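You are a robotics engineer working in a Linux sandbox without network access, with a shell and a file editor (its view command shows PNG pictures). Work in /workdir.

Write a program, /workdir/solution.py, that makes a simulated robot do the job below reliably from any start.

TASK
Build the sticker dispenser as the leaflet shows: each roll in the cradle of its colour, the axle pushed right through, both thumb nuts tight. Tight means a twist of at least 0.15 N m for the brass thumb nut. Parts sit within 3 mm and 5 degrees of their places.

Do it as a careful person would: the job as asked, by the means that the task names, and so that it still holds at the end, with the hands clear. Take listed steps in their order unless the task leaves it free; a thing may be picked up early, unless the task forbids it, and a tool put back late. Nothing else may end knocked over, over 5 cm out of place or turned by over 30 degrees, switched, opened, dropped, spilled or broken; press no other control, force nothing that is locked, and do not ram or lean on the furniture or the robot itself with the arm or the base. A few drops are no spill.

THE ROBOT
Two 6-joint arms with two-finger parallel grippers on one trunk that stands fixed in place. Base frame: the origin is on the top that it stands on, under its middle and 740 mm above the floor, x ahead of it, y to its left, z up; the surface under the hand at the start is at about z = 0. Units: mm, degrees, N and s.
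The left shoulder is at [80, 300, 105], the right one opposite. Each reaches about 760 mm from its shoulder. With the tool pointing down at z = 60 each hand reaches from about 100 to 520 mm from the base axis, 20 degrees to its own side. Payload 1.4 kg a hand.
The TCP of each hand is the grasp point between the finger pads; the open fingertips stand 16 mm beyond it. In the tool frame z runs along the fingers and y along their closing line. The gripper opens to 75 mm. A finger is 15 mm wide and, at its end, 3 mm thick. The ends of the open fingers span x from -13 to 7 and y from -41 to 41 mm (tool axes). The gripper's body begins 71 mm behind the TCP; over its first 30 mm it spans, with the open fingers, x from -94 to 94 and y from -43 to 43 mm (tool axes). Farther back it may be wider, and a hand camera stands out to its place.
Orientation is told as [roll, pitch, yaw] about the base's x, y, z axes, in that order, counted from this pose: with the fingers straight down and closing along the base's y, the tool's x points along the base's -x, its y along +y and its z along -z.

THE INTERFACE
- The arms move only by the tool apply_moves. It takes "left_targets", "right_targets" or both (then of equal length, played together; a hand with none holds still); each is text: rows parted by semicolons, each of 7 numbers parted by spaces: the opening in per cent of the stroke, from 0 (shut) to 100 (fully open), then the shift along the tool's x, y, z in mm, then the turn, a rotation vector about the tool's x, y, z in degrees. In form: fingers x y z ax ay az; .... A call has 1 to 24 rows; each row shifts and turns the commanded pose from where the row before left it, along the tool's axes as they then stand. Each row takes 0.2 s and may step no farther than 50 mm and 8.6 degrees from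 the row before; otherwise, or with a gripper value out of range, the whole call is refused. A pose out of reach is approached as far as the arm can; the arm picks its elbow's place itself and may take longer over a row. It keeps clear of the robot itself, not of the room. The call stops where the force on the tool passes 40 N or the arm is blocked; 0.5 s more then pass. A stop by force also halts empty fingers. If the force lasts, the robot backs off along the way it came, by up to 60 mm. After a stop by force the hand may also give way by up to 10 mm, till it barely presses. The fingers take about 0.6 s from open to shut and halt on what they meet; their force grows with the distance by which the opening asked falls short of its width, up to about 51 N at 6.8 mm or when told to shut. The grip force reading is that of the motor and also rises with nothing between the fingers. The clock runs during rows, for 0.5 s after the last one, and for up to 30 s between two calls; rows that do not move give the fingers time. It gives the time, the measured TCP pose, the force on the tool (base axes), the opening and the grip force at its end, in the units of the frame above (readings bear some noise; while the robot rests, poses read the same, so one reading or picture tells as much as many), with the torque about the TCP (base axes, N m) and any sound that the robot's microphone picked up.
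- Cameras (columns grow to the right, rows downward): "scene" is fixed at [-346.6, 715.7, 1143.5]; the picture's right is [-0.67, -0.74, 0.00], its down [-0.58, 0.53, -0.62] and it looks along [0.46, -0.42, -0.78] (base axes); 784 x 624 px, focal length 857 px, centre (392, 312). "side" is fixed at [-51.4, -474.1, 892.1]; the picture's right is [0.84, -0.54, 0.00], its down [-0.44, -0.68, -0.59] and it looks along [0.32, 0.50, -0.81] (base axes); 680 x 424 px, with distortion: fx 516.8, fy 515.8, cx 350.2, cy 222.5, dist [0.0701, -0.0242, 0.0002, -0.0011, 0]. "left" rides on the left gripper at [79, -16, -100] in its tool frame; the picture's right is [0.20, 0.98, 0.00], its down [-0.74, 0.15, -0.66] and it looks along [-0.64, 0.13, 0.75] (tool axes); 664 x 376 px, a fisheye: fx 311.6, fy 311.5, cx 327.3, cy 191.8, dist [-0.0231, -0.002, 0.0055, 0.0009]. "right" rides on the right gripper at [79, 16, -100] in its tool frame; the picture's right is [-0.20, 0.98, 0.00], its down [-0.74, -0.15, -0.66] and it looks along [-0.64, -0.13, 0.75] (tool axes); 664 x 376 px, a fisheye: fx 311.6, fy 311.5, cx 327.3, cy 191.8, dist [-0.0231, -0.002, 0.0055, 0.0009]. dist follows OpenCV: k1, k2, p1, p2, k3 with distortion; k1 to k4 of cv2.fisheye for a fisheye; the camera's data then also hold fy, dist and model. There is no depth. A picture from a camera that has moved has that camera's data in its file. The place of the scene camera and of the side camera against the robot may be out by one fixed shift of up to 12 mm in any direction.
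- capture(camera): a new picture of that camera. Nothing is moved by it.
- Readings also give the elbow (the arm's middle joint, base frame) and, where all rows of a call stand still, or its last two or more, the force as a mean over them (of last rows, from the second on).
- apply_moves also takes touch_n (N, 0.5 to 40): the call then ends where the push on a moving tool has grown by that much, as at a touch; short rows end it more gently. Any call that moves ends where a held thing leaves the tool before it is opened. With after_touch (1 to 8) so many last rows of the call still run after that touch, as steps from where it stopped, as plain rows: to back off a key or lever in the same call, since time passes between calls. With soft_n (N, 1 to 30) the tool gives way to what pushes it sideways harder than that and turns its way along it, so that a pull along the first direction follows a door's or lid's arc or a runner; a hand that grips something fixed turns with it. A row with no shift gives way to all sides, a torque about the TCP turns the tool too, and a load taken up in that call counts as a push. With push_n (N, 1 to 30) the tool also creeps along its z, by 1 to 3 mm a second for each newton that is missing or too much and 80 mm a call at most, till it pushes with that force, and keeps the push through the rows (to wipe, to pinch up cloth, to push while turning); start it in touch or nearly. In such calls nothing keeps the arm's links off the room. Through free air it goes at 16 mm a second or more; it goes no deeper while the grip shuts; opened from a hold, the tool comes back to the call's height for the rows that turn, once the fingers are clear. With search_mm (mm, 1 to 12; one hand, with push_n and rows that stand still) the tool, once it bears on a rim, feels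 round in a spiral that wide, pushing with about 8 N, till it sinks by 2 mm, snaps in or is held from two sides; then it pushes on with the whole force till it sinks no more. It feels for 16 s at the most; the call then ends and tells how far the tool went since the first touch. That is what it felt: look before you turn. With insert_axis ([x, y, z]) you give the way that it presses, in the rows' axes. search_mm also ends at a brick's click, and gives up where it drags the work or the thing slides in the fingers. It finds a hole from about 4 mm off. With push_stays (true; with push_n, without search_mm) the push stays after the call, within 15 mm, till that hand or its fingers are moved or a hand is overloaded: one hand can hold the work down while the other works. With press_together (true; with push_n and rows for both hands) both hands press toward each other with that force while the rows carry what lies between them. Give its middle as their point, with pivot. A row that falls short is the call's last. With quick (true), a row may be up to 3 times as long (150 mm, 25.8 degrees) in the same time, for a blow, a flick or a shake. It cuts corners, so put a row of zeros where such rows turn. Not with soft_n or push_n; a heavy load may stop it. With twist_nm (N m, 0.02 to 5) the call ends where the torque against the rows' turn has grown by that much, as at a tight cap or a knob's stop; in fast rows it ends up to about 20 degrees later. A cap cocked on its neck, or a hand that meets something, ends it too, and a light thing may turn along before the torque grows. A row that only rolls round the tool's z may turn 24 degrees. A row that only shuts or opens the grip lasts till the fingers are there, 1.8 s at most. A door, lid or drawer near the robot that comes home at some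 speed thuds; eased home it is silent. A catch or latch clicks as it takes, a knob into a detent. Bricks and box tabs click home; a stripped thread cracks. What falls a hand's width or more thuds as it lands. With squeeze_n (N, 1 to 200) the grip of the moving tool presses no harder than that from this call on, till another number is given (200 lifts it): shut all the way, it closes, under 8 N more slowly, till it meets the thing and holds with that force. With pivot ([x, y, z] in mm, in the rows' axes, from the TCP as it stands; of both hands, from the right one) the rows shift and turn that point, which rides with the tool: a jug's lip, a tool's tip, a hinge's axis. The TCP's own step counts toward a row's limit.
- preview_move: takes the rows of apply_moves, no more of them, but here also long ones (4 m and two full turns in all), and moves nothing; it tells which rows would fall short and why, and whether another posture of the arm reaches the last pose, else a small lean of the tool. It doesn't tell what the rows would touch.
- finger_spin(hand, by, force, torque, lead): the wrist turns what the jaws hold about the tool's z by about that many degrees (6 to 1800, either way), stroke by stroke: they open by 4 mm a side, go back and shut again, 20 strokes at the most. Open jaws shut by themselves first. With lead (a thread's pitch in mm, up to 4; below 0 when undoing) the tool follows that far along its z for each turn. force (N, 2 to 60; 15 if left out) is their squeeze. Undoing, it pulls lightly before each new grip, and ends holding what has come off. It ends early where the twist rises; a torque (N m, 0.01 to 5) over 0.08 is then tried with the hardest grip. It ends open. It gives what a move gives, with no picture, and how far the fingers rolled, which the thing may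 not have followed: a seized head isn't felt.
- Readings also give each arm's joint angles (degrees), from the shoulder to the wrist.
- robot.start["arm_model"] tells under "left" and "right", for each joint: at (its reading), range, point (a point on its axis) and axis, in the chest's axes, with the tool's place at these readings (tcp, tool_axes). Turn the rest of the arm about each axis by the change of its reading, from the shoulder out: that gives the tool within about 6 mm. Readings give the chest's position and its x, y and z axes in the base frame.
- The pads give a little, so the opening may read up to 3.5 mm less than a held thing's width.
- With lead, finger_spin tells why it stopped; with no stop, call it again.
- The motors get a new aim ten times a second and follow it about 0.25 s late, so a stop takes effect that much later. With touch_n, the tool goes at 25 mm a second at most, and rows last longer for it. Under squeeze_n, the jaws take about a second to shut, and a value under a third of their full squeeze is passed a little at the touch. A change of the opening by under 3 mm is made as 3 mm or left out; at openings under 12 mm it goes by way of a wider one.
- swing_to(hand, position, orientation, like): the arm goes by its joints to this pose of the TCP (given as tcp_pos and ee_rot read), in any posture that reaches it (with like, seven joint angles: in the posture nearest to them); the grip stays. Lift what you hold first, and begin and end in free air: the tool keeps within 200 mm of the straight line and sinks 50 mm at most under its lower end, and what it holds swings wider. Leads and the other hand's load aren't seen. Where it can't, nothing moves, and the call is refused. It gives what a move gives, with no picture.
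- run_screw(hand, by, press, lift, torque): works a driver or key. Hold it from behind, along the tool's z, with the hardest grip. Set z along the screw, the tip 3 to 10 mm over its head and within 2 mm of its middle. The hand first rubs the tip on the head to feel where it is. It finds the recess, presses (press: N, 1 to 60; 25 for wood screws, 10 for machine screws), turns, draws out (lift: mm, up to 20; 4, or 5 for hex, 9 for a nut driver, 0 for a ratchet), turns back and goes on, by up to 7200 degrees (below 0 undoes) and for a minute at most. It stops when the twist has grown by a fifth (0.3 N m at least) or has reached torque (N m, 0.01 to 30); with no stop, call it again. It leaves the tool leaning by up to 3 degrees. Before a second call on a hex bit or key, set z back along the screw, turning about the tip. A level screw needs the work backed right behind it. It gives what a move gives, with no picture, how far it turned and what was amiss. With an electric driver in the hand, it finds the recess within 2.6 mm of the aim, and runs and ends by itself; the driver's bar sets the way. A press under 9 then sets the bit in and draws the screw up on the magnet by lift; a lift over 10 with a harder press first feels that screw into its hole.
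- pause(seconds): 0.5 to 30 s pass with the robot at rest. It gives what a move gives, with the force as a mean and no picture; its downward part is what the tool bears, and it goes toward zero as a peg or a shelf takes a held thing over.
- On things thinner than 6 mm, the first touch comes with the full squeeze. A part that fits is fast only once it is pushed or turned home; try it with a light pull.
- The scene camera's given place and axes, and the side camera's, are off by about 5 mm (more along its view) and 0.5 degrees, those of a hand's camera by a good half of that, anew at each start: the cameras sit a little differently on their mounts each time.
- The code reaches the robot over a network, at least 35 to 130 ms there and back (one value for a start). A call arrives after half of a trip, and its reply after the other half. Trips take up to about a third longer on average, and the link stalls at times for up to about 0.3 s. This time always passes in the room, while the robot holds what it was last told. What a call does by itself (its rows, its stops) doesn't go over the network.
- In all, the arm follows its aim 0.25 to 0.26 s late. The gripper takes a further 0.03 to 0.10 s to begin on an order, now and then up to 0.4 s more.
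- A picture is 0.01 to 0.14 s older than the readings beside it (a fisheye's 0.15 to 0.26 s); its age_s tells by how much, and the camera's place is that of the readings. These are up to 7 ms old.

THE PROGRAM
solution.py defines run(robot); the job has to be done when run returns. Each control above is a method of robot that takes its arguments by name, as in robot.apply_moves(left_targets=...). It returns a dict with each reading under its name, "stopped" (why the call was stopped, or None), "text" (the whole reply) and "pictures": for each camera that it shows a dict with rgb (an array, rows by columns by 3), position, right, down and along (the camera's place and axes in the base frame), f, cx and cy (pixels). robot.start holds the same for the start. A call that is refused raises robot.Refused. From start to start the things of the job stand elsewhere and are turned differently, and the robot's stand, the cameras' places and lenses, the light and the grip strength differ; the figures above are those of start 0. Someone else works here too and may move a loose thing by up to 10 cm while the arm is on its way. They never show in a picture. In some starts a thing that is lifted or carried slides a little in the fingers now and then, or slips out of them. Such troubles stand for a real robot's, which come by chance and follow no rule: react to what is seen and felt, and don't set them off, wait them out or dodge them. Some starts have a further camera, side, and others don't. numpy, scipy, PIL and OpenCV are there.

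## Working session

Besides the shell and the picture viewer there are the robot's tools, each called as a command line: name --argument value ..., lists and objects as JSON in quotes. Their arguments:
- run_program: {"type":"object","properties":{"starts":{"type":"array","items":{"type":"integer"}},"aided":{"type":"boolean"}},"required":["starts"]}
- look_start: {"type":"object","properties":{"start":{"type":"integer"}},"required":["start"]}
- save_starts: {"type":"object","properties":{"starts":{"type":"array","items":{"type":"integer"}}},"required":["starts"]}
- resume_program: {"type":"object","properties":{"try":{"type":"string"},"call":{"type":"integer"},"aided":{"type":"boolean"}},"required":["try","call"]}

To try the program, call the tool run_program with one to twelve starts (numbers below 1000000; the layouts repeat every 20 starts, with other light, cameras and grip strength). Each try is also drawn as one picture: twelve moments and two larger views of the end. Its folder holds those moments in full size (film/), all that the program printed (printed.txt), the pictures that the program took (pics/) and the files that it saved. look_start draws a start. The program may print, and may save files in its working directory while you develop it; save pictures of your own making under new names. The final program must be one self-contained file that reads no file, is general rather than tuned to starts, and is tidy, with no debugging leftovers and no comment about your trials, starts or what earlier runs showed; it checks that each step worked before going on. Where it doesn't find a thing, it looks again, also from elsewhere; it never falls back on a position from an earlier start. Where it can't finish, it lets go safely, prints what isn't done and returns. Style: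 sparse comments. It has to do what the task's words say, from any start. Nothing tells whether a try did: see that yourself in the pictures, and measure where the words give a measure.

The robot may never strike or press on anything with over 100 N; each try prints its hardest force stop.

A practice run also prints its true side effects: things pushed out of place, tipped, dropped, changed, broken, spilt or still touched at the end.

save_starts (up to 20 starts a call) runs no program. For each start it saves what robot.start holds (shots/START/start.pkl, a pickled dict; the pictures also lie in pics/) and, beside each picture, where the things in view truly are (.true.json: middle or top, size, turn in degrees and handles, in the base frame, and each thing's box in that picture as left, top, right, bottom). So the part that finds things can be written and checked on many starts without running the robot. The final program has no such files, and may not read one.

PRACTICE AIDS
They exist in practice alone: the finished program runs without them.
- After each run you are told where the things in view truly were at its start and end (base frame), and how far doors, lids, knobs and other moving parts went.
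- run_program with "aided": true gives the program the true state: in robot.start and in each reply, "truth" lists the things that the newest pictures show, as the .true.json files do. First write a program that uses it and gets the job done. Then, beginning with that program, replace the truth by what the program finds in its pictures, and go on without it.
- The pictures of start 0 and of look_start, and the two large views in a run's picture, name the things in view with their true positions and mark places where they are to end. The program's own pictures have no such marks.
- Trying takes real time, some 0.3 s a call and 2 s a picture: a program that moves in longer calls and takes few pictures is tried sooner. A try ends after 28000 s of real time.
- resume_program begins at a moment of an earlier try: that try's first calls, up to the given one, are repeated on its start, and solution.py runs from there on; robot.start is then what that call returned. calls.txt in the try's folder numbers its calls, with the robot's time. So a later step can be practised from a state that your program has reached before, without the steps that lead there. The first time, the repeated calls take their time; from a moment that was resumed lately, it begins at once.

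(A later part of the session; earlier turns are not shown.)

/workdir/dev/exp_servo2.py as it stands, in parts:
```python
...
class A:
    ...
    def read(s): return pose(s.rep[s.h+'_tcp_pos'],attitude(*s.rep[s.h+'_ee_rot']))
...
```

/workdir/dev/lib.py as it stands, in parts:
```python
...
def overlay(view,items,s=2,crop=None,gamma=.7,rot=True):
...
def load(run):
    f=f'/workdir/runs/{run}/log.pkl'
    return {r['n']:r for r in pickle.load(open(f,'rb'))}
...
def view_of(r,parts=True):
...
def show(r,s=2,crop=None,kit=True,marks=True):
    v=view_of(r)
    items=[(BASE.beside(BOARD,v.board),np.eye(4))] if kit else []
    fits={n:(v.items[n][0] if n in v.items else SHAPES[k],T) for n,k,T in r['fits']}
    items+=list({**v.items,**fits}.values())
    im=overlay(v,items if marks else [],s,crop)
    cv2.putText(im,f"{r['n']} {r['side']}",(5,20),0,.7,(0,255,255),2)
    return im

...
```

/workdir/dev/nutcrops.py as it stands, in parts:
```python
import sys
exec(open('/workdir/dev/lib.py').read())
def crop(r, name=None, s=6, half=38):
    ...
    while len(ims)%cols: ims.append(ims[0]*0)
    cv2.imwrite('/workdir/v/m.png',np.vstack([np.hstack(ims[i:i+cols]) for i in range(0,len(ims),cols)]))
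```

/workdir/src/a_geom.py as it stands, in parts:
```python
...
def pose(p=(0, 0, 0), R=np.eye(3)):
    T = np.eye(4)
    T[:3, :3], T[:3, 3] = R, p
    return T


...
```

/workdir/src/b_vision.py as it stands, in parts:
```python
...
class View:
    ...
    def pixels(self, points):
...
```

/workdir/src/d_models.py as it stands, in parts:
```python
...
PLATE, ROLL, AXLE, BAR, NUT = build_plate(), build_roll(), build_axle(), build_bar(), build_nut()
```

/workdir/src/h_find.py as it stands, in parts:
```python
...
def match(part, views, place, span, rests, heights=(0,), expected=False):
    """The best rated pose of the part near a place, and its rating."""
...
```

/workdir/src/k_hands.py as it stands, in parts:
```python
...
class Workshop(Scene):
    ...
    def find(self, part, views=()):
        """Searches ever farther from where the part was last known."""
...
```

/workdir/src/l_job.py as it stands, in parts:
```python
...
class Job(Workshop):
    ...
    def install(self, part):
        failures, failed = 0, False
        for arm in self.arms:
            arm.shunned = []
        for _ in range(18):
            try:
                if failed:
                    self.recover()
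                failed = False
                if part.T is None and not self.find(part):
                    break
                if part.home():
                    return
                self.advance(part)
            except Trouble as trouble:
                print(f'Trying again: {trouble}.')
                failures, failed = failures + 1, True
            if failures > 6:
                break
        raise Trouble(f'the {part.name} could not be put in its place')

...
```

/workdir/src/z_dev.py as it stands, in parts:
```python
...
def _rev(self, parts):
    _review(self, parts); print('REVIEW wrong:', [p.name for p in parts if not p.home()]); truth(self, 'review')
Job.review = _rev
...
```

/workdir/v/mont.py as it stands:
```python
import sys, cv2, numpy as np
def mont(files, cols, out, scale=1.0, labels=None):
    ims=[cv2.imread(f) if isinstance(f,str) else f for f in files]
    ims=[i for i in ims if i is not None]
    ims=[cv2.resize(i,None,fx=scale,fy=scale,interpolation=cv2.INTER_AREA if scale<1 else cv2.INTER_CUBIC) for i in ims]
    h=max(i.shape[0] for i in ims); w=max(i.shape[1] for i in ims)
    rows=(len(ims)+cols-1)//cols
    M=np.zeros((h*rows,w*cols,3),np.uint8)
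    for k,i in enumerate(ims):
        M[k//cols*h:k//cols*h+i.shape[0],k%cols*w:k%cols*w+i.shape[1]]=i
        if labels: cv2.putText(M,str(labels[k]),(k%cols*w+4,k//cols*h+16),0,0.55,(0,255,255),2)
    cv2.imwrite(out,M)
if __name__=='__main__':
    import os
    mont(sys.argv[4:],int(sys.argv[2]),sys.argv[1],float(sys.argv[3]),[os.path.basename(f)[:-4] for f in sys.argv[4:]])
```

```bash
cd /workdir; for d in runs/029_*; do echo "== $d"; grep -E "Trying again|Stopped|built|Not done|BASE SLID|STRAIN|Traceback|REVIEW wrong: \['" $d/printed.txt | sed -E 's/STRAIN (left|right) z (\S+) idle (\S+) most (\S+).*/S\4@\2/; s/Trying again: /!/; s/REVIEW wrong: /R/; s/BASE SLID.*/SLID/' | tr '\n' ' ' | cut -c1-900; echo; done
```

```text
== runs/029_start100
R['plate 1', 'plate 3', 'plate 6'] R['axle'] R['plate 1', 'orange roll'] R['axle', 'orange roll'] R['plate 1', 'orange roll'] R['axle', 'orange roll'] R['plate 1', 'plate 2', 'plate 7', 'orange roll'] R['orange roll'] !the thumb nut 1 slipped out. S0.32@49.1 S0.40@49.0 !the thumb nut 2 slid down its stud, so it has to be turned over. !the thumb nut 2 slipped out. S0.30@49.2 S0.36@49.0 The dispenser is built. 

== runs/029_start66
R['plate 1', 'orange roll'] R['orange roll'] !the thumb nut 1 is not where it was. S0.29@49.0 S0.35@49.1 S0.33@50.5 S0.34@50.7 The dispenser is built. 

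== runs/029_start68
!the axle does not go through the plates. !the axle does not go through the plates. R['plate 1', 'plate 5', 'plate 6', 'orange roll'] R['orange roll'] S0.39@48.7 S0.40@48.7 S0.37@49.7 S0.26@49.9 S0.24@49.7 The dispenser is built. 

== runs/029_start72
R['plate 1', 'plate 6', 'orange roll'] S0.36@49.0 S0.49@49.0 S0.32@49.6 S0.38@49.5 R['orange roll'] The dispenser is built. 

== runs/029_start76
R['yellow roll'] R['plate 6'] R['plate 6'] S0.28@49.7 S0.24@49.6 S0.31@49.8 !the thumb nut 2 slid down its stud, so it has to be turned over. S0.40@49.0 S0.34@49.2 The dispenser is built. 

== runs/029_start77
R['orange roll'] S0.37@49.2 S0.28@49.3 S0.27@51.4 S0.35@52.0 The dispenser is built. 

== runs/029_start78
R['plate 1', 'plate 2', 'plate 3', 'plate 4', 'plate 6', 'plate 7'] R['axle', 'orange roll'] S0.32@49.1 S0.40@49.4   SLID S0.30@50.9 S0.34@50.7 R['orange roll'] The dispenser is built. 

== runs/029_start79
R['plate 1', 'plate 6'] S0.38@49.2 S0.45@49.1 S0.30@49.3 S0.22@49.4 S0.29@49.4 The dispenser is built. 

== runs/029_start83
R['plate 6'] R['plate 1', 'plate 5', 'plate 7', 'yellow roll'] R['yellow roll'] S0.27@49.1 S0.31@49.1 S0.21@49.2 S0.17@49.4 S0.27@49.2 The dispenser is built. 

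== runs/029_start84
R['plate 1', 'plate 2', 'plate 3', 'plate 6', 'orange roll'] R['plate 2', 'plate 3', 'plate 6', 'orange roll'] R['plate 3', 'orange roll'] R['orange roll'] R['orange roll'] S0.22@49.0 S0.27@49.1 S0.39@49.0 S0.43@49.3 S0.35@49.4 R['red roll'] The dispenser is built. 

== runs/029_start85
R['plate 1', 'plate 2', 'plate 7', 'orange roll'] R['axle', 'orange roll'] R['orange roll'] S0.28@49.0 S0.35@49.0 !the right arm halted: out of reach. S0.32@49.1 S0.26@49.2 S0.35@49.1 The dispenser is built. 

== runs/029_start95
R['orange roll'] !the thumb nut 1 slipped out. !the thumb nut 1 does not sit down. S0.29@49.4 S0.30@49.4 !the thumb nut 2 is not where it was. S0.32@49.9 S0.18@49.7 S0.40@49.7 R['orange roll'] The dispenser is built. 
```

```bash
cd /workdir; cat > dev/t_gauge.py <<'EOF'
import re,numpy as np
np.set_printoptions(precision=1,suppress=True,linewidth=170,sign='+')
T={83:(80,[179,146,113,81,47,14,-18],[164,130,98,65,33,0]),84:(130,[230,196,164,131,98,64,31],[214,180,149,116,82,49]),95:(30,[130,97,63,30,-2,-35,-69],[113,82,47,15,-19,-54]),
100:(80,[179,146,113,80,47,14,-18],[165,130,98,65,32,-3]),85:(130,[229,196,163,131,98,64,32],[213,181,148,114,83,49]),76:(-70,[30,-4,-37,-70,-103,-136,-169],[14,-19,-52,-86,-118,-150]),
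77:(30,[129,96,63,30,-3,-36,-69],[114,81,48,15,-19,-53]),78:(-20,[79,46,13,-20,-53,-86,-119],[64,29,-3,-36,-69,-104]),79:(80,[179,146,114,80,47,15,-19],[164,130,98,64,33,0]),
66:(-20,[79,46,13,-20,-53,-86,-119],[63,31,-4,-37,-68,-104]),68:(180,[280,247,214,181,148,115,82],[265,232,197,165,131,99]),72:(180,[280,247,214,181,148,115,82],[263,229,198,164,132,98])}
E=[]
for s,(k,p,r) in T.items():
    sh=np.mean(np.array(p)-k-33*np.arange(3,-4,-1))
    true=np.array(r)-k-33*(np.arange(5,-1,-1)-2.5)-sh
    text=open(f'/workdir/runs/029_start{s}/printed.txt').read()
    g=[];gx=[]
    for c in 'purple yellow green blue red orange'.split():
        v=[float(x) for x in re.findall(rf'gauge {c} roll ok \S+ \[(.*?)\]',text)[-1].split()]; g.append(v[1]); gx.append(v[0])
    print(s,f'{sh:+.1f}','true',true,'gauge',np.array(g),'x',np.array(gx)); E.append(true-g)
E=np.array(E); print('bias',E.mean(0),E.mean(),'sd',E.std())
EOF
python dev/t_gauge.py; grep -E "PINCH|gauge (orange|red) roll|REVIEW" runs/029_start84/printed.txt | cut -c1-110 | head -60
```

```text
83 +0.3 true [+1.2 +0.2 +1.2 +1.2 +2.2 +2.2] gauge [+1.  +0.6 +1.4 +1.3 +1.7 +1.7] x [-0.7 -0.7 -0.8 +0.7 -0.8 -0.7]
84 +0.6 true [+0.9 -0.1 +1.9 +1.9 +0.9 +0.9] gauge [+1.  +0.6 +2.  +1.9 +1.3 +1.2] x [-1.  -0.6 -0.5 -0.4 -0.9 -0.8]
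95 +0.6 true [-0.1 +1.9 -0.1 +0.9 -0.1 -2.1] gauge [-0.5 +1.4 -0.2 +0.7 +0.6 -1.4] x [-0.8 +0.3 +0.2 -1.1 -1.2 -0.9]
100 +0.1 true [+2.4 +0.4 +1.4 +1.4 +1.4 -0.6] gauge [+1.8 +0.5 +1.4 +1.4 +1.4 -0.8] x [-0.5 -1.2 -0.9 -0.6 -0.9 -0.5]
85 +0.4 true [+0.1 +1.1 +1.1 +0.1 +2.1 +1.1] gauge [+0.3 +1.1 +1.1 -0.1 +1.9 +1.5] x [-0.7 -1.1 -0.4 -1.2 -0.9 -0.4]
76 +0.1 true [+1.4 +1.4 +1.4 +0.4 +1.4 +2.4] gauge [+1.8 +1.2 +1.5 +0.4 +1.8 +2. ] x [-0.9 -0.5 -0.6 -0.6 +0.4 -0.3]
77 +0.0 true [+1.5 +1.5 +1.5 +1.5 +0.5 -0.5] gauge [+1.8 +1.  +1.7 +1.8 +0.5 -1.2] x [-0.8 -0.8 -0.9 -0.  -1.  -0.9]
78 +0.0 true [+1.5 -0.5 +0.5 +0.5 +0.5 -1.5] gauge [+1.9 +0.3 +0.8 +0.7 +0.4 -0.3] x [+0.4 +1.3 +0.6 +0.3 +0.  +0.1]
79 +0.3 true [+1.2 +0.2 +1.2 +0.2 +2.2 +2.2] gauge [+1.4 +0.7 +1.3 +0.6 +1.7 +2. ] x [+0.4 -0.6 -0.5 -0.2 +0.8 -0.3]
66 +0.0 true [+0.5 +1.5 -0.5 -0.5 +1.5 -1.5] gauge [+0.7 +1.3 -0.1 +0.1 +1.7 -0.5] x [-0.8 -1.3 -1.2 -1.3 -1.6 -1.4]
68 +1.0 true [+1.5 +1.5 -0.5 +0.5 -0.5 +0.5] gauge [+1.8 +2.  +0.6 +0.5 +0.3 +0.8] x [-0.9 -1.  -1.  +0.5 -1.  -0.8]
72 +1.0 true [-0.5 -1.5 +0.5 -0.5 +0.5 -0.5] gauge [-0.2 -1.  +1.1 +0.2 +1.1 -0.1] x [-0.9 +0.  -1.1 -1.  -1.  -1.1]
bias [-0.1 -0.2 -0.3 -0.2 -0.2 -0.2] -0.17321428571428565 sd 0.40213388794305754
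REVIEW wrong: []
  gauge red roll ok 0.92/121 [-0.1 -0.3 -0.2  0.2 -0.  -0.6]
  gauge orange roll ok 0.91/118 [-1.  -0.3 -0.3 -0.3 -0.  -0.3]
REVIEW wrong: []
  gauge red roll ok 0.86/81 [ 0.3  1.4  0.1 -0.2  0.  -0.2]
  gauge orange roll ok 0.71/46 [-0.4  3.5  0.1 -1.  -0.  -0.3]
REVIEW wrong: ['plate 1', 'plate 2', 'plate 3', 'plate 6', 'orange roll']
PINCH plate 1
  gauge red roll ok 0.86/128 [ 0.   1.3 -0.3  0.1 -0.  -0.2]
  gauge orange roll ok 0.87/115 [-0.8  2.9 -0.3 -1.4 -0.  -0.4]
REVIEW wrong: ['plate 2', 'plate 3', 'plate 6', 'orange roll']
PINCH plate 2
  gauge red roll ok 0.87/129 [ 0.   1.7 -0.   0.1 -0.  -0.2]
  gauge orange roll ok 0.93/108 [-0.8  3.3 -0.2 -1.2 -0.  -0.3]
REVIEW wrong: ['plate 3', 'orange roll']
PINCH plate 3
  gauge red roll ok 0.92/117 [-0.6  1.8  0.   0.1 -0.   0.4]
  gauge orange roll ok 0.91/106 [-0.9  3.3 -0.1 -1.2 -0.  -0.3]
REVIEW wrong: ['orange roll']
PINCH orange roll
  gauge red roll ok 0.92/115 [-0.9  2.   0.   0.  -0.  -1.3]
  gauge orange roll ok 0.90/108 [-0.8  2.7 -0.1 -1.1 -0.  -0.5]
REVIEW wrong: ['orange roll']
PINCH orange roll
  gauge red roll ok 0.93/116 [-0.8  2.  -0.1  0.1 -0.  -1.4]
  gauge orange roll ok 0.90/116 [-0.6  1.2 -0.2 -0.3 -0.  -0.3]
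REVIEW wrong: []
  gauge red roll ok 0.82/118 [-0.8  2.1  0.4 -0.2 -0.  -1.3]
  gauge orange roll ok 0.94/113 [-0.7  1.5  0.5 -0.3  0.  -0.1]
REVIEW wrong: ['red roll']
PINCH red roll
  gauge red roll ok 0.91/119 [-0.9  1.3 -0.  -0.1 -0.  -0.3]
  gauge orange roll ok 0.94/118 [-0.8  1.2 -0.3 -0.4 -0.  -0.4]
REVIEW wrong: []
```

View /workdir/runs/029_start100/film.png

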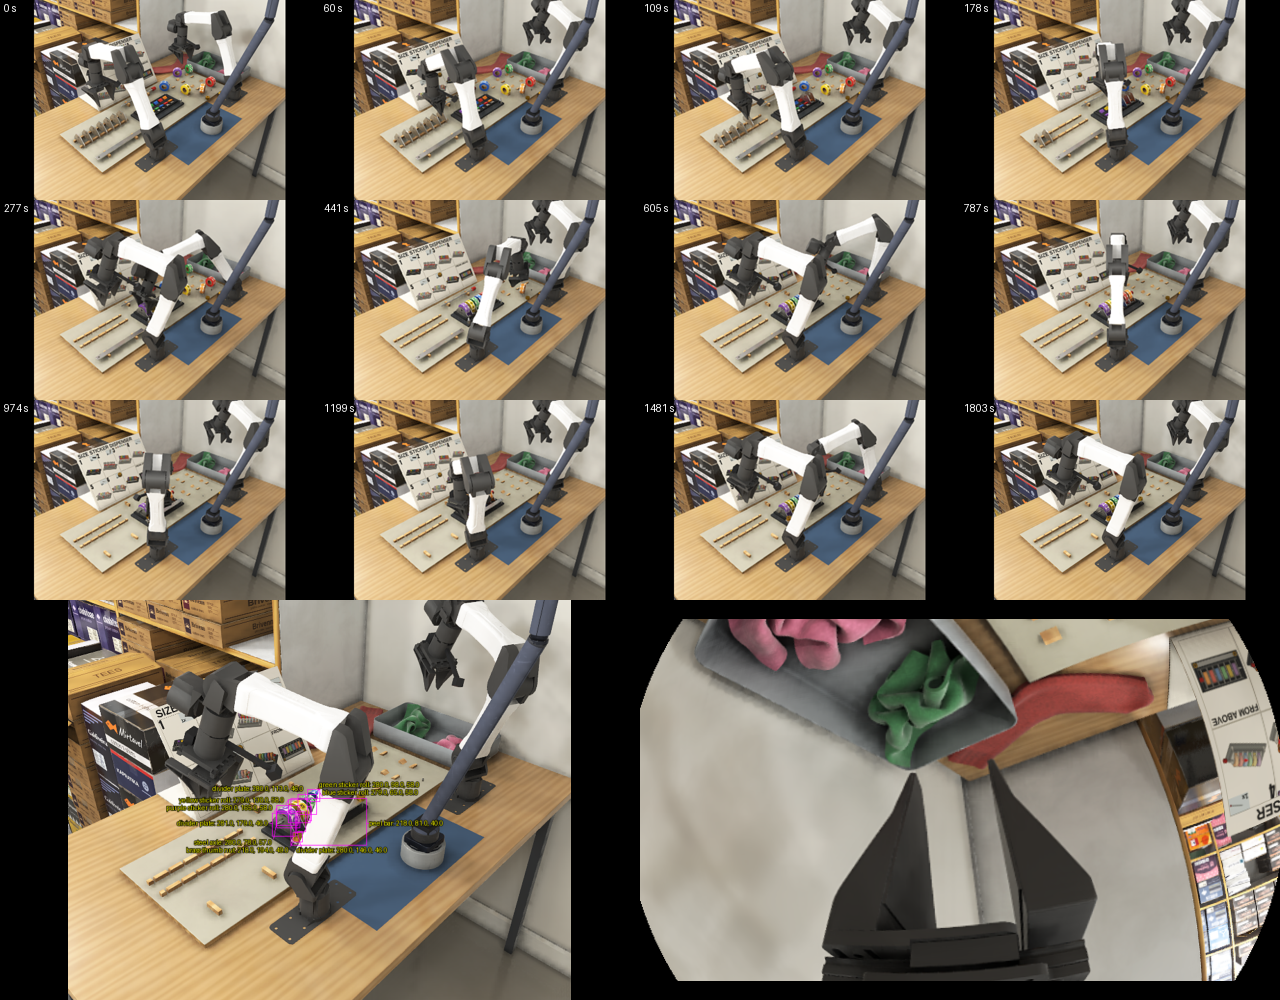

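```bash
cd /workdir; grep -E "PINCH|gauge (orange roll|axle|plate 1)|REVIEW|PLAN axle" runs/029_start100/printed.txt | cut -c1-110 | tail -52
```

```text
  gauge plate 1 ok 0.78/151 [-0.4 -0.  -0.   0.2 -0.   0.1]
  gauge orange roll ok 0.90/105 [-0.9  1.   0.2 -0.2  0.  -0. ]
REVIEW wrong: []
PLAN axle right cost 5.1 final w 19.6 z [ 0.    0.5  -0.87] [ 0.    0.5  -0.87] 1.5s
  gauge plate 1 ok 0.93/77 [-0.3  2.5 -0.2 -6.9 -0.  -0.1]
  gauge axle ok 0.74/84 [-1.2  2.4 -1.   0.   0.   0. ]
  gauge orange roll ok 0.95/119 [-0.6  1.5 -0.1 -0.4 -0.  -0. ]
REVIEW wrong: ['plate 1', 'plate 3', 'plate 6']
PINCH plate 1
  gauge plate 1 ok 0.90/141 [-0.6  0.2 -0.1 -0.3 -0.1 -0.1]
  gauge axle ok 0.83/84 [-1.1 -2.3 -1.1  0.   0.   0. ]
  gauge orange roll ok 0.88/96 [-0.7  1.8  0.  -0.1 -0.  -0.1]
REVIEW wrong: ['axle']
PLAN axle left cost 0.3 final w 19.6 z [ 0.17  0.   -0.98] [ 0.17  0.   -0.98] 0.8s
  gauge plate 1 ok 0.93/73 [-0.4  2.5 -0.2 -6.9 -0.  -0.1]
  gauge axle ok 0.74/79 [-0.9  2.1 -0.6  0.   0.  -0. ]
  gauge orange roll ok 0.96/117 [-0.7  2.7 -0.2 -0.5 -0.  -0.1]
REVIEW wrong: ['plate 1', 'orange roll']
PINCH plate 1
  gauge plate 1 ok 0.87/156 [-0.2  0.1 -0.  -0.3 -0.1  0.2]
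  gauge axle ok 0.75/78 [ 0.5 -2.7 -0.7  0.  -0.   0. ]
  gauge orange roll ok 0.89/101 [-0.7  2.1 -0.1 -1.4 -0.  -0.7]
REVIEW wrong: ['axle', 'orange roll']
PLAN axle left cost 0.3 final w 19.6 z [ 0.17  0.   -0.98] [ 0.17  0.   -0.98] 0.8s
  gauge plate 1 ok 0.96/81 [-0.1  2.5 -0.2 -6.9 -0.  -0.1]
  gauge axle ok 0.75/85 [-0.4  2.7 -0.7  0.   0.  -0. ]
  gauge orange roll ok 0.97/117 [-0.6  2.5 -0.2 -0.6 -0.  -0.1]
REVIEW wrong: ['plate 1', 'orange roll']
PINCH plate 1
  gauge plate 1 ok 0.86/153 [ 0.1  0.  -0.   0.  -0.   0. ]
  gauge axle ok 0.80/101 [  1.2 -11.5  -0.4   0.   -0.    0. ]
  gauge orange roll ok 0.94/94 [-0.7  2.6 -0.  -0.5 -0.  -0.4]
REVIEW wrong: ['axle', 'orange roll']
PLAN axle left cost 0.3 final w 19.6 z [ 0.17  0.   -0.98] [ 0.17  0.   -0.98] 0.6s
  gauge plate 1 ok 0.92/76 [ 0.1  2.6 -0.2 -7.1 -0.  -0.2]
  gauge axle ok 0.72/78 [ 0.1  3.1 -0.8  0.   0.   0. ]
  gauge orange roll ok 0.92/127 [-0.6  2.6 -0.2 -0.4 -0.   0. ]
REVIEW wrong: ['plate 1', 'plate 2', 'plate 7', 'orange roll']
PINCH plate 1
  gauge plate 1 ok 0.88/153 [-0.   0.3 -0.1 -0.4 -0.1  0. ]
  gauge axle ok 0.79/86 [ 0.  -2.5 -0.7  0.  -0.  -0. ]
  gauge orange roll ok 0.93/93 [-0.6  2.8  0.  -0.3 -0.  -0.1]
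REVIEW wrong: ['orange roll']
PINCH orange roll
  gauge plate 1 ok 0.98/88 [-0.   0.4 -0.  -1.2 -0.  -0. ]
  gauge axle ok 0.70/76 [-0.1 -2.  -0.5  0.   0.  -0. ]
  gauge orange roll ok 0.95/133 [-0.5 -1.  -0.  -0.3 -0.  -0.4]
REVIEW wrong: []
  gauge plate 1 ok 0.79/92 [-0.1  0.2 -0.1 -0.3 -0.1 -0.1]
  gauge axle ok 0.76/82 [-0.2 -2.  -0.6  0.  -0.  -0. ]
  gauge orange roll ok 0.89/110 [-0.5 -0.8  0.2 -0.1 -0.  -0.4]
REVIEW wrong: []
```

```bash
cd /workdir; awk '/PLAN thumb nut 2/{f=1} f' runs/029_start77/printed.txt | grep -E "WIND|STRAIN|pic |refit" | cut -c1-90 | awk '/pic/{p=$3" "$4" "$6; next}{print p " | " $0}'; tail -22 runs/029_start77/printed.txt | grep "pic "
```

```text
147 right 0.72/191 |   refit thumb nut 2 ok 0.59 n56 [-154.1 -386.1    6.3] off 290.4 mm 0.8 deg
153 right 0.65/364 |   refit thumb nut 2 ok 0.72 n66 [ -62.3 -113.8   55.3] off 5.9 mm 0.4 deg
154 right 0.70/240 | WIND right False z 57.4 0.07
155 right 0.65/150 | WIND right False z 56.4 0.11
156 right 0.59/191 | WIND right False z 55.9 0.11
157 right 0.66/154 | WIND right False z 54.7 0.12
158 right 0.51/183 | WIND right False z 54.1 0.09
159 right 0.51/162 | WIND right False z 53.5 0.08
160 right 0.53/149 | WIND right False z 53.1 0.06
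161 right 0.51/179 | WIND right False z 52.6 0.11
162 right 0.59/188 | WIND right False z 52.3 0.09
163 right 0.54/194 | WIND right False z 52.1 0.13
164 right 0.61/196 | WIND right False z 50.9 0.12
165 right 0.49/135 | WIND right True z 50.4 -0.15
166 right 0.51/171 | STRAIN right z 51.4 idle 0.11 most 0.27 turned 12
167 right 0.62/187 | STRAIN right z 52.0 idle 0.11 most 0.35 turned 12
[1308] pic 170 left kit 0.62/562 [ 0.74  1.12  0.17 -0.03 -0.07  0.22] 
```

```bash
cd /workdir; export OMP_NUM_THREADS=1; cat > dev/nutcrops2.py <<'EOF'
import sys
exec(open('/workdir/dev/lib.py').read())
def crop(r, y, s=5, half=48, marks=False):
    v=view_of(r)
    T=pose((-62,y,49.4))
    u,w=v.pixels(T[:3,3]-3*Z)
    im=overlay(v,[(NUT,T),(BAR,pose((-62,0,40.6)))] if marks else [],s,(u-half,w-half,u+half,w+half),gamma=.7)
    im=cv2.resize(im,(2*half*s,2*half*s))
    cv2.putText(im,f"{r['n']}",(5,20),0,.7,(0,255,255),2)
    return im
top,bot=[],[]
for a in sys.argv[1:]:
    run,ns,y=a.split(':'); L=load(run)
    for n in ns.split(','):
        top.append(crop(L[int(n)],float(y),4)); bot.append(crop(L[int(n)],float(y),4,marks=True))
cv2.imwrite('/workdir/v/m.png',np.vstack([np.hstack(top),np.hstack(bot)]))
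EOF
python dev/nutcrops2.py 029_start77:154,167,168:-114 029_start77:144:114
```

```text
(no output)
```

View /workdir/v/m.png

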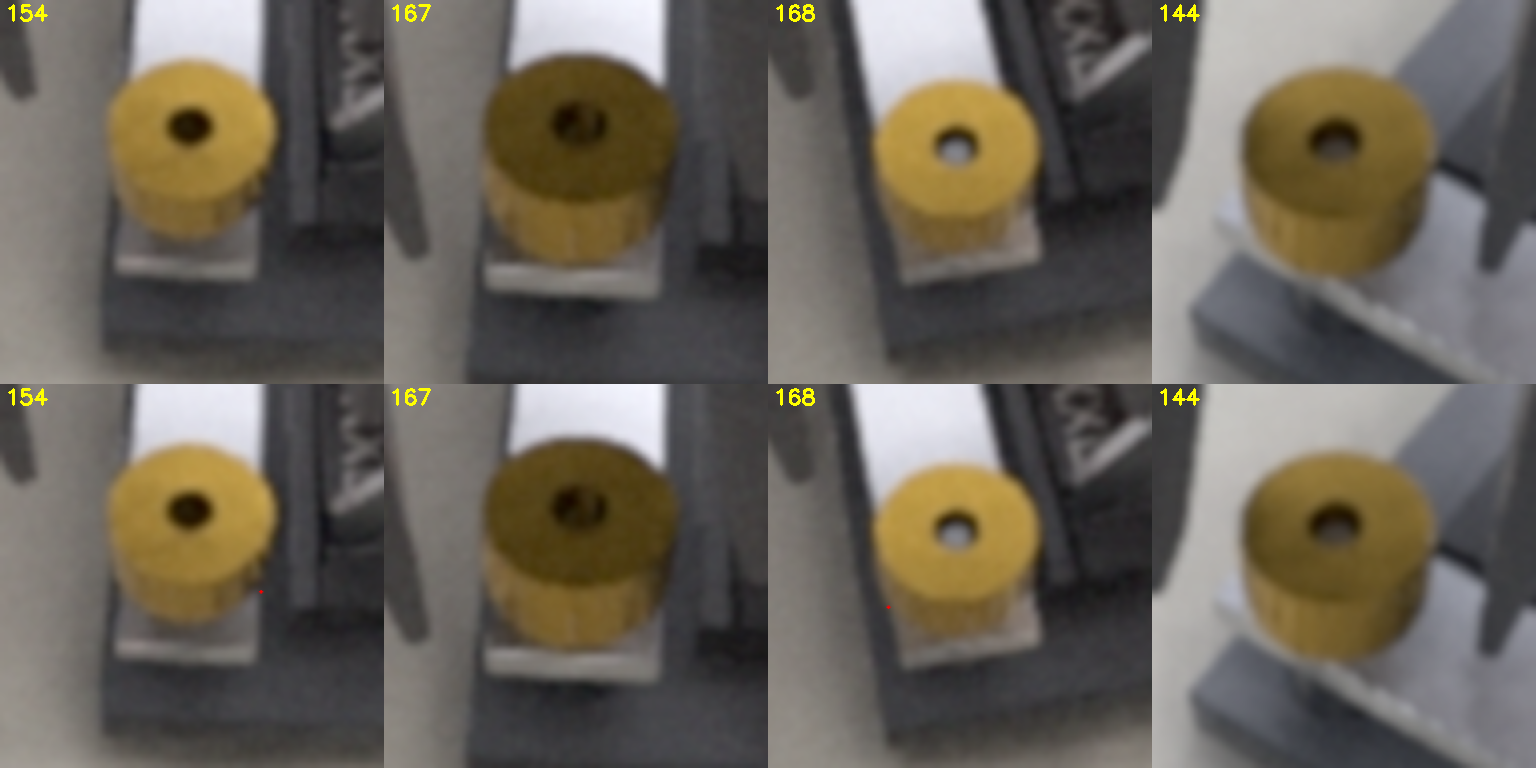

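```bash
cd /workdir; awk '/PLAN axle/{f=1} /REVIEW/{if(f)exit} f' runs/029_start68/printed.txt | grep -vE "shake|preview|opening" | cut -c1-135 | awk '/line err/{printf "%s", "L(" $3 $4 "," $5 "," $6 ") "; next}{print ""; printf "%s", $0}' | sed -E 's/\[ ?//g' | cut -c1-420 | grep -v "^$" | head -130
```

```text
PLAN axle left cost 1.9 final w 19.6 z 0.   -0.17 -0.98] 0.49 -0.17 -0.85] 0.5s
  470] travel left -33.  43.  56.  73.  -5. -58.] err 1.3 -0.5  1.  -0.1 -0.6  0.2]
470] pic 80 left kit 0.83/258 0.38  1.84 -0.5   0.13  0.05  0.25] 
  refit axle ok 0.79 n89 130.3   0.2  27.4] off 133.5 mm 0.6 degL(-0.5-0.3,0.3,-0.3) L(0.1,-0.,1.2) L(-0.90.3,-2.5,-0.) 
  482] travel left -71.  54.  41.  61.  27. -27.] err -2.7 -0.8 -7.8  0.4  0.5 -0.1]
482] pic 81 left kit 0.95/172 -1.98 -1.05  0.6  -0.15  0.   -0.19] 
  held axle 0.68/59 v1 sure at  -6.7 -234.4   11.6    1.2    0.     0.3] hold 111.9  -0.5 -19.7] chg -1.5 -3.8  1.1]
  watch False
484] pic 82 left kit 0.89/201 0.02  0.25 -0.33  0.01 -0.    0.02] 
  held axle 0.70/62 v1 sure at  -7.7 -234.1   12.5    1.8    0.     0.8] hold 111.8  -0.7 -21.3] chg -0.2 -1.7  0.7]L(-1.10.1,-1.8,-0.2) 
496] pic 83 left kit 0.89/224 -0.07  0.38 -0.02  0.01 -0.02  0.03] 
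  held axle 0.65/57 v1 sure at  -1.4 -230.6    1.     0.4    0.     0.2] hold 111.7  -0.9 -22. ] chg -0.1 -0.7  0.3]
505] pic 84 left kit 0.97/230 -0.3  -0.2  -0.22 -0.04  0.02 -0.06] 
  held axle 0.70/61 v1 sure at  -1.2 -230.4   -0.9    0.6    0.     0.1] hold 111.6  -1.  -22.6] chg -0.1 -0.5  0.3]
512] pic 85 left kit 0.87/204 0.56  0.28  0.17 -0.04 -0.    0.02] 
  held axle 0.59/52 v1 sure at  -0.3 -230.5   -0.4    0.1    0.     0. ] hold 111.6  -1.1 -22.5] chg -0.  0. -0.]L(-0.4-0.4,-1.1,0.3) L(-1.7-0.7,-1.6,0.2) L(-2.7-4.4,1.5,-0.7) L(-2.8-9.1,4.1,-2.) 
517] pic 86 left kit 0.96/201 -1.73 -1.45  0.14 -0.1  -0.06 -0.26] L(0.5,0.2,-0.) L(-0.10.1,-4.3,0.4) L(-0.8-0.1,-2.2,0.1) L(-1.10.1,-2.4,0.2) L(-1.8-5.,0.,-1.) 
525] pic 87 left kit 0.97/199 -1.26 -0.85 -0.4  -0.02 -0.01 -0.19] L(1.1,0.5,0.1) L(-0.80.3,-6.4,0.3) L(-1.7-1.,-3.4,-0.) L(-2.1-0.6,-3.9,0.2) L(-1.5-4.4,-1.9,-0.7) 
533] pic 88 left kit 0.96/198 -0.87 -0.61 -0.23 -0.06  0.   -0.1 ] L(0.7,1.,-0.1) L(-0.90.3,-4.,-0.) L(-1.4-1.3,-3.3,0.1) L(-1.7-0.1,-3.8,0.1) L(-1.5-4.5,-1.8,-0.7) 
540] pic 89 left kit 0.95/195 -1.24 -0.8  -0.43 -0.01 -0.02 -0.16] L(0.3,0.1,-0.4) L(-0.9-0.6,-3.6,-0.2) L(-2.1-0.4,-3.8,-0.1) L(-1.5-0.5,-2.7,-0.) L(-1.6-3.9,-1.,-0.9) 
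548] pic 90 left kit 0.96/197 -1.12 -0.64 -0.19 -0.04 -0.   -0.12] L(-0.0.5,-1.4,-0.5) L(-0.5-0.,-0.9,-0.1) 
552] pic 91 left kit 0.97/172 2.09  1.13  0.33 -0.05 -0.02  0.25] 
  held axle 0.71/62 v1 sure at  -0.2 -235.    29.4   -0.4    0.     0.8] hold 111.6  -1.2 -22.4] chg -0.   0.1  0. ]
  watch False
553] pic 92 left kit 0.98/215 0.03  0.03  0.08 -0.03  0.01 -0.02] 
  held axle 0.68/60 v1 sure at  -0.3 -235.    29.6   -0.3    0.     0.9] hold 111.5  -1.3 -22.7] chg -0.1 -0.2  0.1]L(-1.90.5,-4.8,0.3) L(-1.5-0.1,-4.5,-0.1) 
567] pic 93 left kit 0.88/177 1.46  0.79  0.05 -0.02  0.01  0.13] 
  held axle 0.61/53 v1 sure at  -0.1 -231.4   -0.6   -0.     0.    -0.1] hold 111.4  -1.2 -22.6] chg -0.1  0.1  0. ]L(-0.10.,-1.1,0.3) L(-1.60.1,-0.9,0.2) L(-1.2-3.6,0.2,-0.6) L(-2.-8.6,3.7,-1.9) 
573] pic 94 left kit 0.97/201 -1.66 -1.25  0.18 -0.09 -0.05 -0.23] L(0.4,1.,0.4) L(-0.41.2,-2.7,0.1) L(-0.80.5,-2.2,0.2) L(-2.0.3,-2.2,0.3) L(-3.-4.9,0.6,-0.9) 
580] pic 95 left kit 0.98/200 -1.32 -0.69 -0.16 -0.03  0.03 -0.17] L(0.2,0.6,-0.3) L(-0.5-1.1,-1.3,-0.2) L(-1.9-0.4,-3.4,-0.1) L(-1.6-0.4,-3.6,0.) L(-1.7-4.5,-1.2,-0.9) 
588] pic 96 left kit 0.98/235 -0.89 -0.53 -0.47  0.01  0.03 -0.15] L(0.1,1.9,-1.2) L(-0.91.4,-7.3,0.8) L(-1.41.,-4.4,0.4) L(-1.80.6,-2.8,0.1) L(-1.7-4.6,-0.8,-1.1) 
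595] pic 97 left kit 0.95/213 -0.74 -0.61 -0.05 -0.03 -0.03 -0.12] L(0.1,0.8,-0.8) L(-0.8-0.,-4.8,0.2) L(-0.71.1,-3.3,0.2) L(-1.30.9,-2.8,0.3) L(-1.9-3.9,-0.7,-0.6) 
603] pic 98 left kit 0.96/220 -0.86 -0.55 -0.41  0.02  0.01 -0.13] L(-3.8-9.4,2.3,-2.1) L(-0.70.9,-1.5,-0.4) L(-0.20.5,-0.8,-0.2) 
609] pic 99 left kit 0.98/157 1.9   0.84  0.72 -0.12 -0.02  0.21] 
  held axle 0.71/62 v1 sure at  -0.8 -233.8   29.4   -0.7    0.     1. ] hold 111.4  -1.4 -22.9] chg -0.1 -0.3  0.2]
  watch False
610] pic 100 left kit 0.99/218 0.01  0.01  0.1  -0.03  0.02 -0.03] 
  held axle 0.72/63 v1 sure at  -1.1 -233.8   29.7   -0.6    0.     1.1] hold 111.3  -1.5 -23.2] chg -0.1 -0.4  0.2]L(-1.60.2,0.2,-0.2) 
623] pic 101 left kit 0.90/194 0.7   0.4   0.09 -0.01 -0.05  0.07] 
  held axle 0.67/58 v1 sure at   0.  -230.2    0.5    0.2    0.     0.4] hold 111.2  -1.5 -23.3] chg -0.1 -0.   0.1]L(-0.2-0.2,-3.5,0.5) L(-1.1-0.5,-2.8,0.4) L(-1.5-5.3,-1.,-0.8) L(0.1,0.8,-0.1) L(-0.80.3,-3.6,0.3) 
630] pic 102 left kit 0.92/221 0.62  0.51 -0.49 -0.03  0.1   0.18] L(-1.20.5,-4.1,0.2) L(-1.60.2,-3.2,0.1) L(-2.2-4.8,-0.9,-1.1) L(-0.90.1,-1.6,-0.4) L(-2.50.4,-4.1,0.1) 
638] pic 103 left kit 0.90/181 1.25  0.72  0.09  0.04 -0.06  0.09] L(-1.91.,-4.2,0.3) L(-2.50.3,-4.2,0.2) L(-2.8-5.1,-2.1,-1.) L(-0.71.2,-1.5,-0.1) L(-2.3-0.2,-5.1,0.2) 
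645] pic 104 left kit 0.91/226 0.23  1.5  -3.25  0.44  0.26  0.03] L(-1.70.5,-2.9,-0.) L(-2.30.3,-3.5,0.) L(-2.1-4.8,-0.4,-1.3) L(-0.80.5,-0.5,-0.6) L(-2.2.1,-5.8,0.4) 
652] pic 105 left kit 0.92/213 0.47  0.37 -0.15 -0.    0.01  0.08] L(-2.11.5,-3.8,0.2) L(-2.40.4,-3.1,0.1) L(-3.-4.7,-0.4,-1.2) L(-1.51.6,-1.,-0.3) L(-0.50.4,-0.9,-0.3) 
Trying again: the axle does not go through the plates.L(-0.50.4,-1.3,-0.1) 
663] pic 106 left kit 0.99/160 1.77  0.47  0.88 -0.19 -0.06  0.21] 
  held axle 0.72/63 v1 sure at  -1.6 -233.8   28.7   -0.8    0.     0.9] hold 111.2  -1.5 -23. ] chg -0.   0.2 -0. ]
  668] travel left -30.  38.  68.  65.  -8. -62.] err -0.2 -1.5 -2.6  0.1  0.2  0.1]
668] pic 107 left kit 0.75/246 -1.32 -0.85 -1.03  0.24  0.13 -0.08] 
  held axle 0.51/44 v1 sure at 127.7  25.9  -6.3   0.7   0.   -0.2] hold 111.   -1.5 -23.5] chg -0.1 -0.4  0.3]
  watch False
670] pic 108 left kit 0.75/245 -0.1   0.01 -0.15  0.05 -0.01  0.04] 
  held axle 0.52/45 v1 sure at 127.7  25.9  -6.3   0.7   0.   -0.3] hold 111.   -1.4 -23.4] chg -0.   0.1  0. ]L(-0.8-0.4,-1.4,0.2) 
672] pic 109 left kit 0.77/230 -0.71 -0.85  0.05  0.07  0.01 -0.09] 
  held axle 0.64/56 v1 sure at 128.5  28.1 -15.6   0.5   0.   -0. ] hold 111.   -1.7 -23.9] chg -0.  -0.5  0.2]L(-1.2-1.,4.7,0.4) 
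674] pic 110 left kit 0.74/222 -0.1   0.09  0.23  0.07 -0.02  0.01] 
  held axle 0.71/65 v1 sure at 128.7  29.6 -22.9   1.6  -0.   -0. ] hold 111.2  -1.5 -28.3] chg 0.2 -4.4  1.2]
677] pic 111 left kit 0.76/230 -0.51 -0.89  0.14  0.09 -0.06 -0.12] 
  held axle 0.67/62 v1 sure at 129.   30.  -23.6   1.7  -0.    0.2] hold 110.1  -1.4 -31.7] chg -1.  -3.3  1.6]L(-0.3-0.2,-1.,0.1) 
  watch False
680] pic 112 left kit 0.76/244 -0.02  0.23 -0.49  0.02  0.01  0.04] 
  held axle 0.68/66 v1 sure at 128.7  29.6 -15.5   3.   -0.    0.2] hold 109.4  -1.4 -32.9] chg -0.7 -1.2  1.2]L(-1.6-0.5,-1.7,-0.1) 
682] pic 113 left kit 0.73/246 -0.38 -1.27 -0.14  0.17 -0.14 -0.15] 
  held axle 0.68/64 v1 sure at 128.2  27.5 -18.6   0.4   0.   -0.1] hold 109.2  -1.5 -33.3] chg -0.2 -0.4  0.2]L(-1.-1.2,4.1,0.1) 
684] pic 114 left kit 0.71/178 -0.14 -0.16  0.39 -0.   -0.03 -0.01] 
  held axle 0.66/61 v1 sure at 129.2  27.9 -25.    1.4  -0.   -0.1] hold 108.2  -1.2 -36.3] chg -1.  -3.1  1.3]
687] pic 115 left kit 0.71/216 -0.69 -0.96  0.1   0.04 -0.02 -0.13] 
  held axle 0.72/68 v1 sure at 129.1  29.2 -24.5   1.6  -0.    0.1] hold 107.1  -1.2 -39.2] chg -1.  -2.8  1.5]L(-0.4-0.1,-0.8,0.2) 
  691] travel left -27.  34.  74.  59. -16. -63.] err -2.  -0.5 -3.3  0.2  0.5 -0.4]
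  watch False
691] pic 116 left kit 0.76/272 -0.53 -0.88 -0.59  0.08  0.02 -0.03] 
  held axle 0.48/47 v1 sure at 128.5  28.2  -6.6   0.6   0.   -0.4] hold 106.9  -1.  -39.4] chg -0.3 -0.2  0.4]L(-0.70.2,0.5,-0.3) 
694] pic 117 left kit 0.70/259 -0.47 -0.42 -0.2   0.07  0.01 -0.07] 
  held axle 0.60/58 v1 sure at 128.8  29.1 -14.5   0.4   0.    0. ] hold 106.5  -1.2 -40.4] chg -0.3 -1.   0.6]L(-1.2-0.,3.5,0.) 
  LOOSEN ('left', 0.016)
  LOOSEN ('left', 0.064)
  LOOSEN ('left', 0.256)
696] pic 118 left kit 0.68/177 0.7  -0.22  0.39  0.08  0.17  0.13] 
  held axle 0.62/62 v1 sure at 129.3  30.3 -24.9   1.4   0.    0.1] hold 106.2  -1.3 -44.4] chg -0.3 -4.   1.2]
699] pic 119 left kit 0.70/235 -0.2  -0.04  0.01  0.05 -0.11 -0.08] 
  held axle 0.69/69 v1 sure at 129.5  31.7 -24.7   1.6  -0.    0.2] hold 106.3  -1.2 -47.1] chg 0.1 -2.7  1.4]L(-1.50.5,-3.2,0.2) 
  watch False
702] pic 120 left kit 0.73/250 -0.58  0.15 -0.9   0.02 -0.01  0.01] 
  held axle 0.60/63 v1 sure at 127.4  32.2 -18.6   2.3  -0.    0.2] hold 105.9  -1.3 -47.6] chg -0.4 -0.6  0.5]L(-2.80.2,-2.9,0.4) 
  LOOSEN ('left', 0.016)
710] pic 121 left kit 0.77/230 0.79 -0.92 -0.32 -0.14 -0.23 -0.1 ] 
  held axle 0.56/61 v1 sure at 129.8  27.4 -17.8   0.2   0.   -0.1] hold 104.4  -1.6 -48.3] chg -1.5 -0.6  0.3]L(0.2,-0.,4.) 
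712] pic 122 left kit 0.66/183 -0.94 -0.92  0.4  -0.   -0.02 -0.18] 
  held axle 0.66/64 v1 sure at 129.7  27.8 -25.6   1.8  -0.   -0.1] hold 102.7  -1.2 -50.7] chg -1.7 -2.5  1.8]
  LOOSEN ('left', 0.016)
716] pic 123 left kit 0.76/211 -0.76  0.75  0.6   0.21 -0.01  0.1 ] 
  held axle 0.72/68 v1 sure at 129.   31.2 -24.5   2.   -0.    0.4] hold 101.1  -1.2 -53.7] chg -1.6 -3.   1.7]L(-0.60.8,-1.8,0.2) 
  watch False
718] pic 124 left kit 0.69/255 -0.69 -0.21 -1.04  0.04  0.08 -0.04] 
  held axle 0.65/68 v1 sure at 127.3  31.4 -16.3   2.9   0.    0.6] hold 100.3  -1.6 -54.8] chg -0.9 -1.1  0.7]L(0.9,-0.5,0.4) 
720] pic 125 left kit 0.72/268 -0.31 -0.22 -0.34  0.01  0.03  0.05] 
  held axle 0.58/60 v1 sure at 130.2  28.4 -16.    0.7  -0.    0.2] hold 99.8  -1.8 -55.3] chg -0.4 -0.5  0.3]L(-1.0.7,3.6,0.3) 
722] pic 126 left kit 0.63/149 0.48 -0.47  0.51 -0.12 -0.09 -0.02] 
  held axle 0.72/71 v1 sure at 129.1  29.5 -24.9   1.9  -0.    0.2] hold 98.1  -1.9 -58.3] chg -1.7 -3.1  1.7]
726] pic 127 left kit 0.67/230 -0.38 -0.09 -0.19  0.01  0.04  0.  ] 
  held axle 0.64/71 v1 sure at 128.3  29.  -24.    2.4   0.    0.6] hold 94.8  -1.9 -61.4] chg -3.3 -3.1  2.3]L(-1.30.1,-1.6,0.2) L(-1.10.5,-1.9,0.1) 
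731] pic 128 left kit 0.79/280 0.04  0.45 -0.7   0.01  0.09  0.09] 
  held axle 0.65/75 v1 sure at 127.1  30.   31.6   1.8   0.    0.2] hold 95.8  -1.1 -59.4] chg 0.9  2.  -1. ]
  734] travel left -30.  35.  75.  50. -25. -58.] err 2.1 -0.6  1.4 -0.3 -0.5  0.3]
734] pic 129 left kit 0.81/231 1.47  2.23  0.27 -0.04 -0.02  0.28] 
  held axle 0.56/65 v1 sure at 132.8 -29.4  -3.2  -0.8  -0.    0.3] hold 96.3  -0.8 -58.5] chg 0.5  0.9 -0.5]
  736] travel left -30.  35.  75.  50. -25. -58.] err -0.5  1.1 -0.3  0.   0.3  0.1]
  watch False
737] pic 130 left kit 0.81/265 0.54  0.91  0.08 -0.04  0.02  0.12] 
  held axle 0.58/67 v1 sure at 129.3 -29.6  -4.1  -0.2   0.   -0. ] hold 96.4  -0.6 -58.1] chg 0.2  0.4 -0.2]L(-1.61.1,-0.6,-0.2) 
745] pic 131 left kit 0.78/257 -0.1   0.36 -0.35  0.08  0.03  0.09] 
  held axle 0.38/43 v1 UNSURE at 128.6 -30.1 -15.4   0.2   0.   -0.1] hold 96.4  -0.6 -58.1] chg 0. 0. 0.]L(-0.90.1,3.9,0.2) 
748] pic 132 left kit 0.69/159 0.22 -0.08  0.53 -0.07 -0.07  0.  ] 
  held axle 0.67/78 v1 sure at 128.9 -30.4 -25.6   1.3  -0.    0.2] hold 95.2  -1.1 -60.5] chg -1.2 -2.4  1.2]
751] pic 133 left kit 0.76/268 -0.31 -0.25 -0.05 -0.01 -0.01 -0.01] 
  held axle 0.68/80 v1 sure at 129.  -29.9 -25.7   1.5  -0.    0.3] hold 94.1  -1.  -62.7] chg -1.2 -2.2  1.2]L(-1.3-0.4,-1.5,0.2) 
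  watch False
754] pic 134 left kit 0.84/252 0.23  1.07 -0.7   0.02  0.07  0.16] 
  held axle 0.47/55 v1 sure at 127.8 -29.1 -17.4   1.8   0.    0.4] hold 94.1  -1.1 -62.9] chg 0.1 -0.2  0.1]L(0.4,-1.7,0.8) 
756] pic 135 left kit 0.75/272 -1.39 -0.84 -1.26  0.24  0.14 -0.11] 
  held axle 0.41/48 v1 UNSURE at 129.3 -33.2 -17.6   0.2  -0.   -0.2] hold 94.1  -1.1 -62.9] chg 0. 0. 0.]L(-1.6-0.4,2.9,0.1) 
758] pic 136 left kit 0.68/148 0.25 -1.05  1.31 -0.17 -0.16 -0.12] 
  held axle 0.54/63 v1 sure at 128.9 -32.2 -27.3   0.7  -0.   -0.2] hold 93.2  -1.1 -64.2] chg -0.9 -1.3  0.8]L(0.9,1.1,-1.3) 
762] pic 137 left kit 0.79/295 -0.86 -1.03 -0.34  0.01  0.1  -0.09] 
  refit axle ok 0.65 n92 130.2 -30.7  29. ] off 136.6 mm 3.2 degL(-0.5-0.7,-0.1,0.) 
  771] travel left 20. -20.  95.  80.   0.   0.] err -0.4  0.1 -0.3  0.1 -0.4 -0. ]
PLAN axle left cost 5.1 final w 19.6 z 0.   -0.29 -0.96] 0.16 -0.34 -0.93] 1.2s
  778] travel left -34.  41.  59.  67. -11. -58.] err 0.7  0.1  1.6 -0.  -0.2  0.3]
778] pic 138 left kit 0.90/277 0.2   2.05 -0.3   0.06  0.13  0.23] 
  refit axle ok 0.73 n89 130.1 -32.2  28.9] off 137.4 mm 3.7 degL(-0.4-1.,1.2,-0.3) L(-0.1-0.,0.9,-0.3) L(-0.60.,-1.7,0.1) 
```

```bash
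cd /workdir; cat > dev/axstat.py <<'EOF'
import re,glob,sys
for f in sorted(glob.glob('/workdir/runs/*/printed.txt')):
    run=f.split('/')[-2]
    if int(run[:3])<int(sys.argv[1]): continue
    t=open(f).read()
    if 'PLAN axle' not in t: continue
    t=t[t.index('PLAN axle'):]; t=t[:t.find('REVIEW')]
    out=[]
    for l in t.split('\n'):
        if l.startswith('PLAN'): out.append('|'+' '.join(l.split()[2:6:2])+('F' if 'final' in l else 'V'))
        if l.startswith('  watch'): out.append('W' if 'True' in l else 'n')
        if l.startswith('Trying'): out.append('!')
        m=re.match(r'    line err \[(.*?)\]',l)
        if m and float(m[1].split()[1])<-4.5: out.append('.')
    print(run,int(run.split('start')[1])%20,''.join(out)[:200])
EOF
python dev/axstat.py 18
```

```text
019_start40 0 |right 4.5FW|bar costFW|nut rightV!!!!!!!
019_start41 1 |right 5.1FW|bar costFW|nut rightV|nut leftF|nut rightF
019_start42 2 |right 1.6FW|bar costFW|nut rightV|nut leftF|nut rightF!|nut rightF.........n!
019_start43 3 |right 5.4FW..............W.............W......!W!W.....!W!W!W!W!W
019_start44 4 |left 4.2FW|bar costFW|nut leftF|nut rightF
019_start45 5 |left 3.2Fn.....!n|right 5.1FW.|bar costFW|nut rightV|nut leftF|nut rightF
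019_start46 6 |right 1.0FW|right 2.3F|bar costFW|nut rightF|nut rightF
019_start48 8 |left 1.8Fn.....n.....n.....!n!nn!!!!!
019_start52 12 |left 1.8FW.|left 0.2F|bar costFW|nut rightV|nut leftF|nut leftF|nut leftF
019_start53 13 |left 3.0FW|left 0.3F|left 0.3F|bar costFW|nut leftF|nut rightF
019_start55 15 |right 5.0FW|bar costFW|nut rightF!|nut rightV|nut leftF|nut rightF
019_start56 16 |right 0.3FW|right 0.8F|right 0.8F|right 0.8F|bar costF!!!!!!!
020_start41 1 |right 5.1FW
022_start57 17 |right 2.0FW
022_start58 18 |right 1.0FW
022_start59 19 |right 5.1FW
022_start60 0 |right 5.1FW
026_start61 1 |right 5.1FW
026_start63 3 |right 5.1FW
026_start64 4 |left 4.6FW|right 5.7F.W...............W
026_start65 5 |left 3.7FW
026_start67 7 |right 1.6FW.....W
026_start69 9 |right 2.6FW
026_start70 10 |right 3.7FW
026_start71 11 |right 3.9FW
026_start73 13 |left 3.0FW.....W....
026_start74 14 |right 3.0FW
026_start75 15 |right 5.1FW......|right 5.3V!!!!!!!
026_start80 0 |right 5.0FW
029_start100 0 |right 5.1FW
029_start66 6 |right 1.0FW
029_start68 8 |left 1.9Fn..n....n.....!nnnnnnn|left 5.1Fn.....n.....n....!nn|right 5.1FW
029_start72 12 |left 1.8FW.W...W..
029_start76 16 |right 0.3FW
029_start77 17 |right 2.0FW
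029_start78 18 |right 1.0FW
029_start79 19 |right 5.0FW
029_start83 3 |right 5.0FW
029_start84 4 |left 4.6FW..n...W
029_start85 5 |left 3.6FW.|left 0.1F
029_start95 15 |right 5.1FW
```

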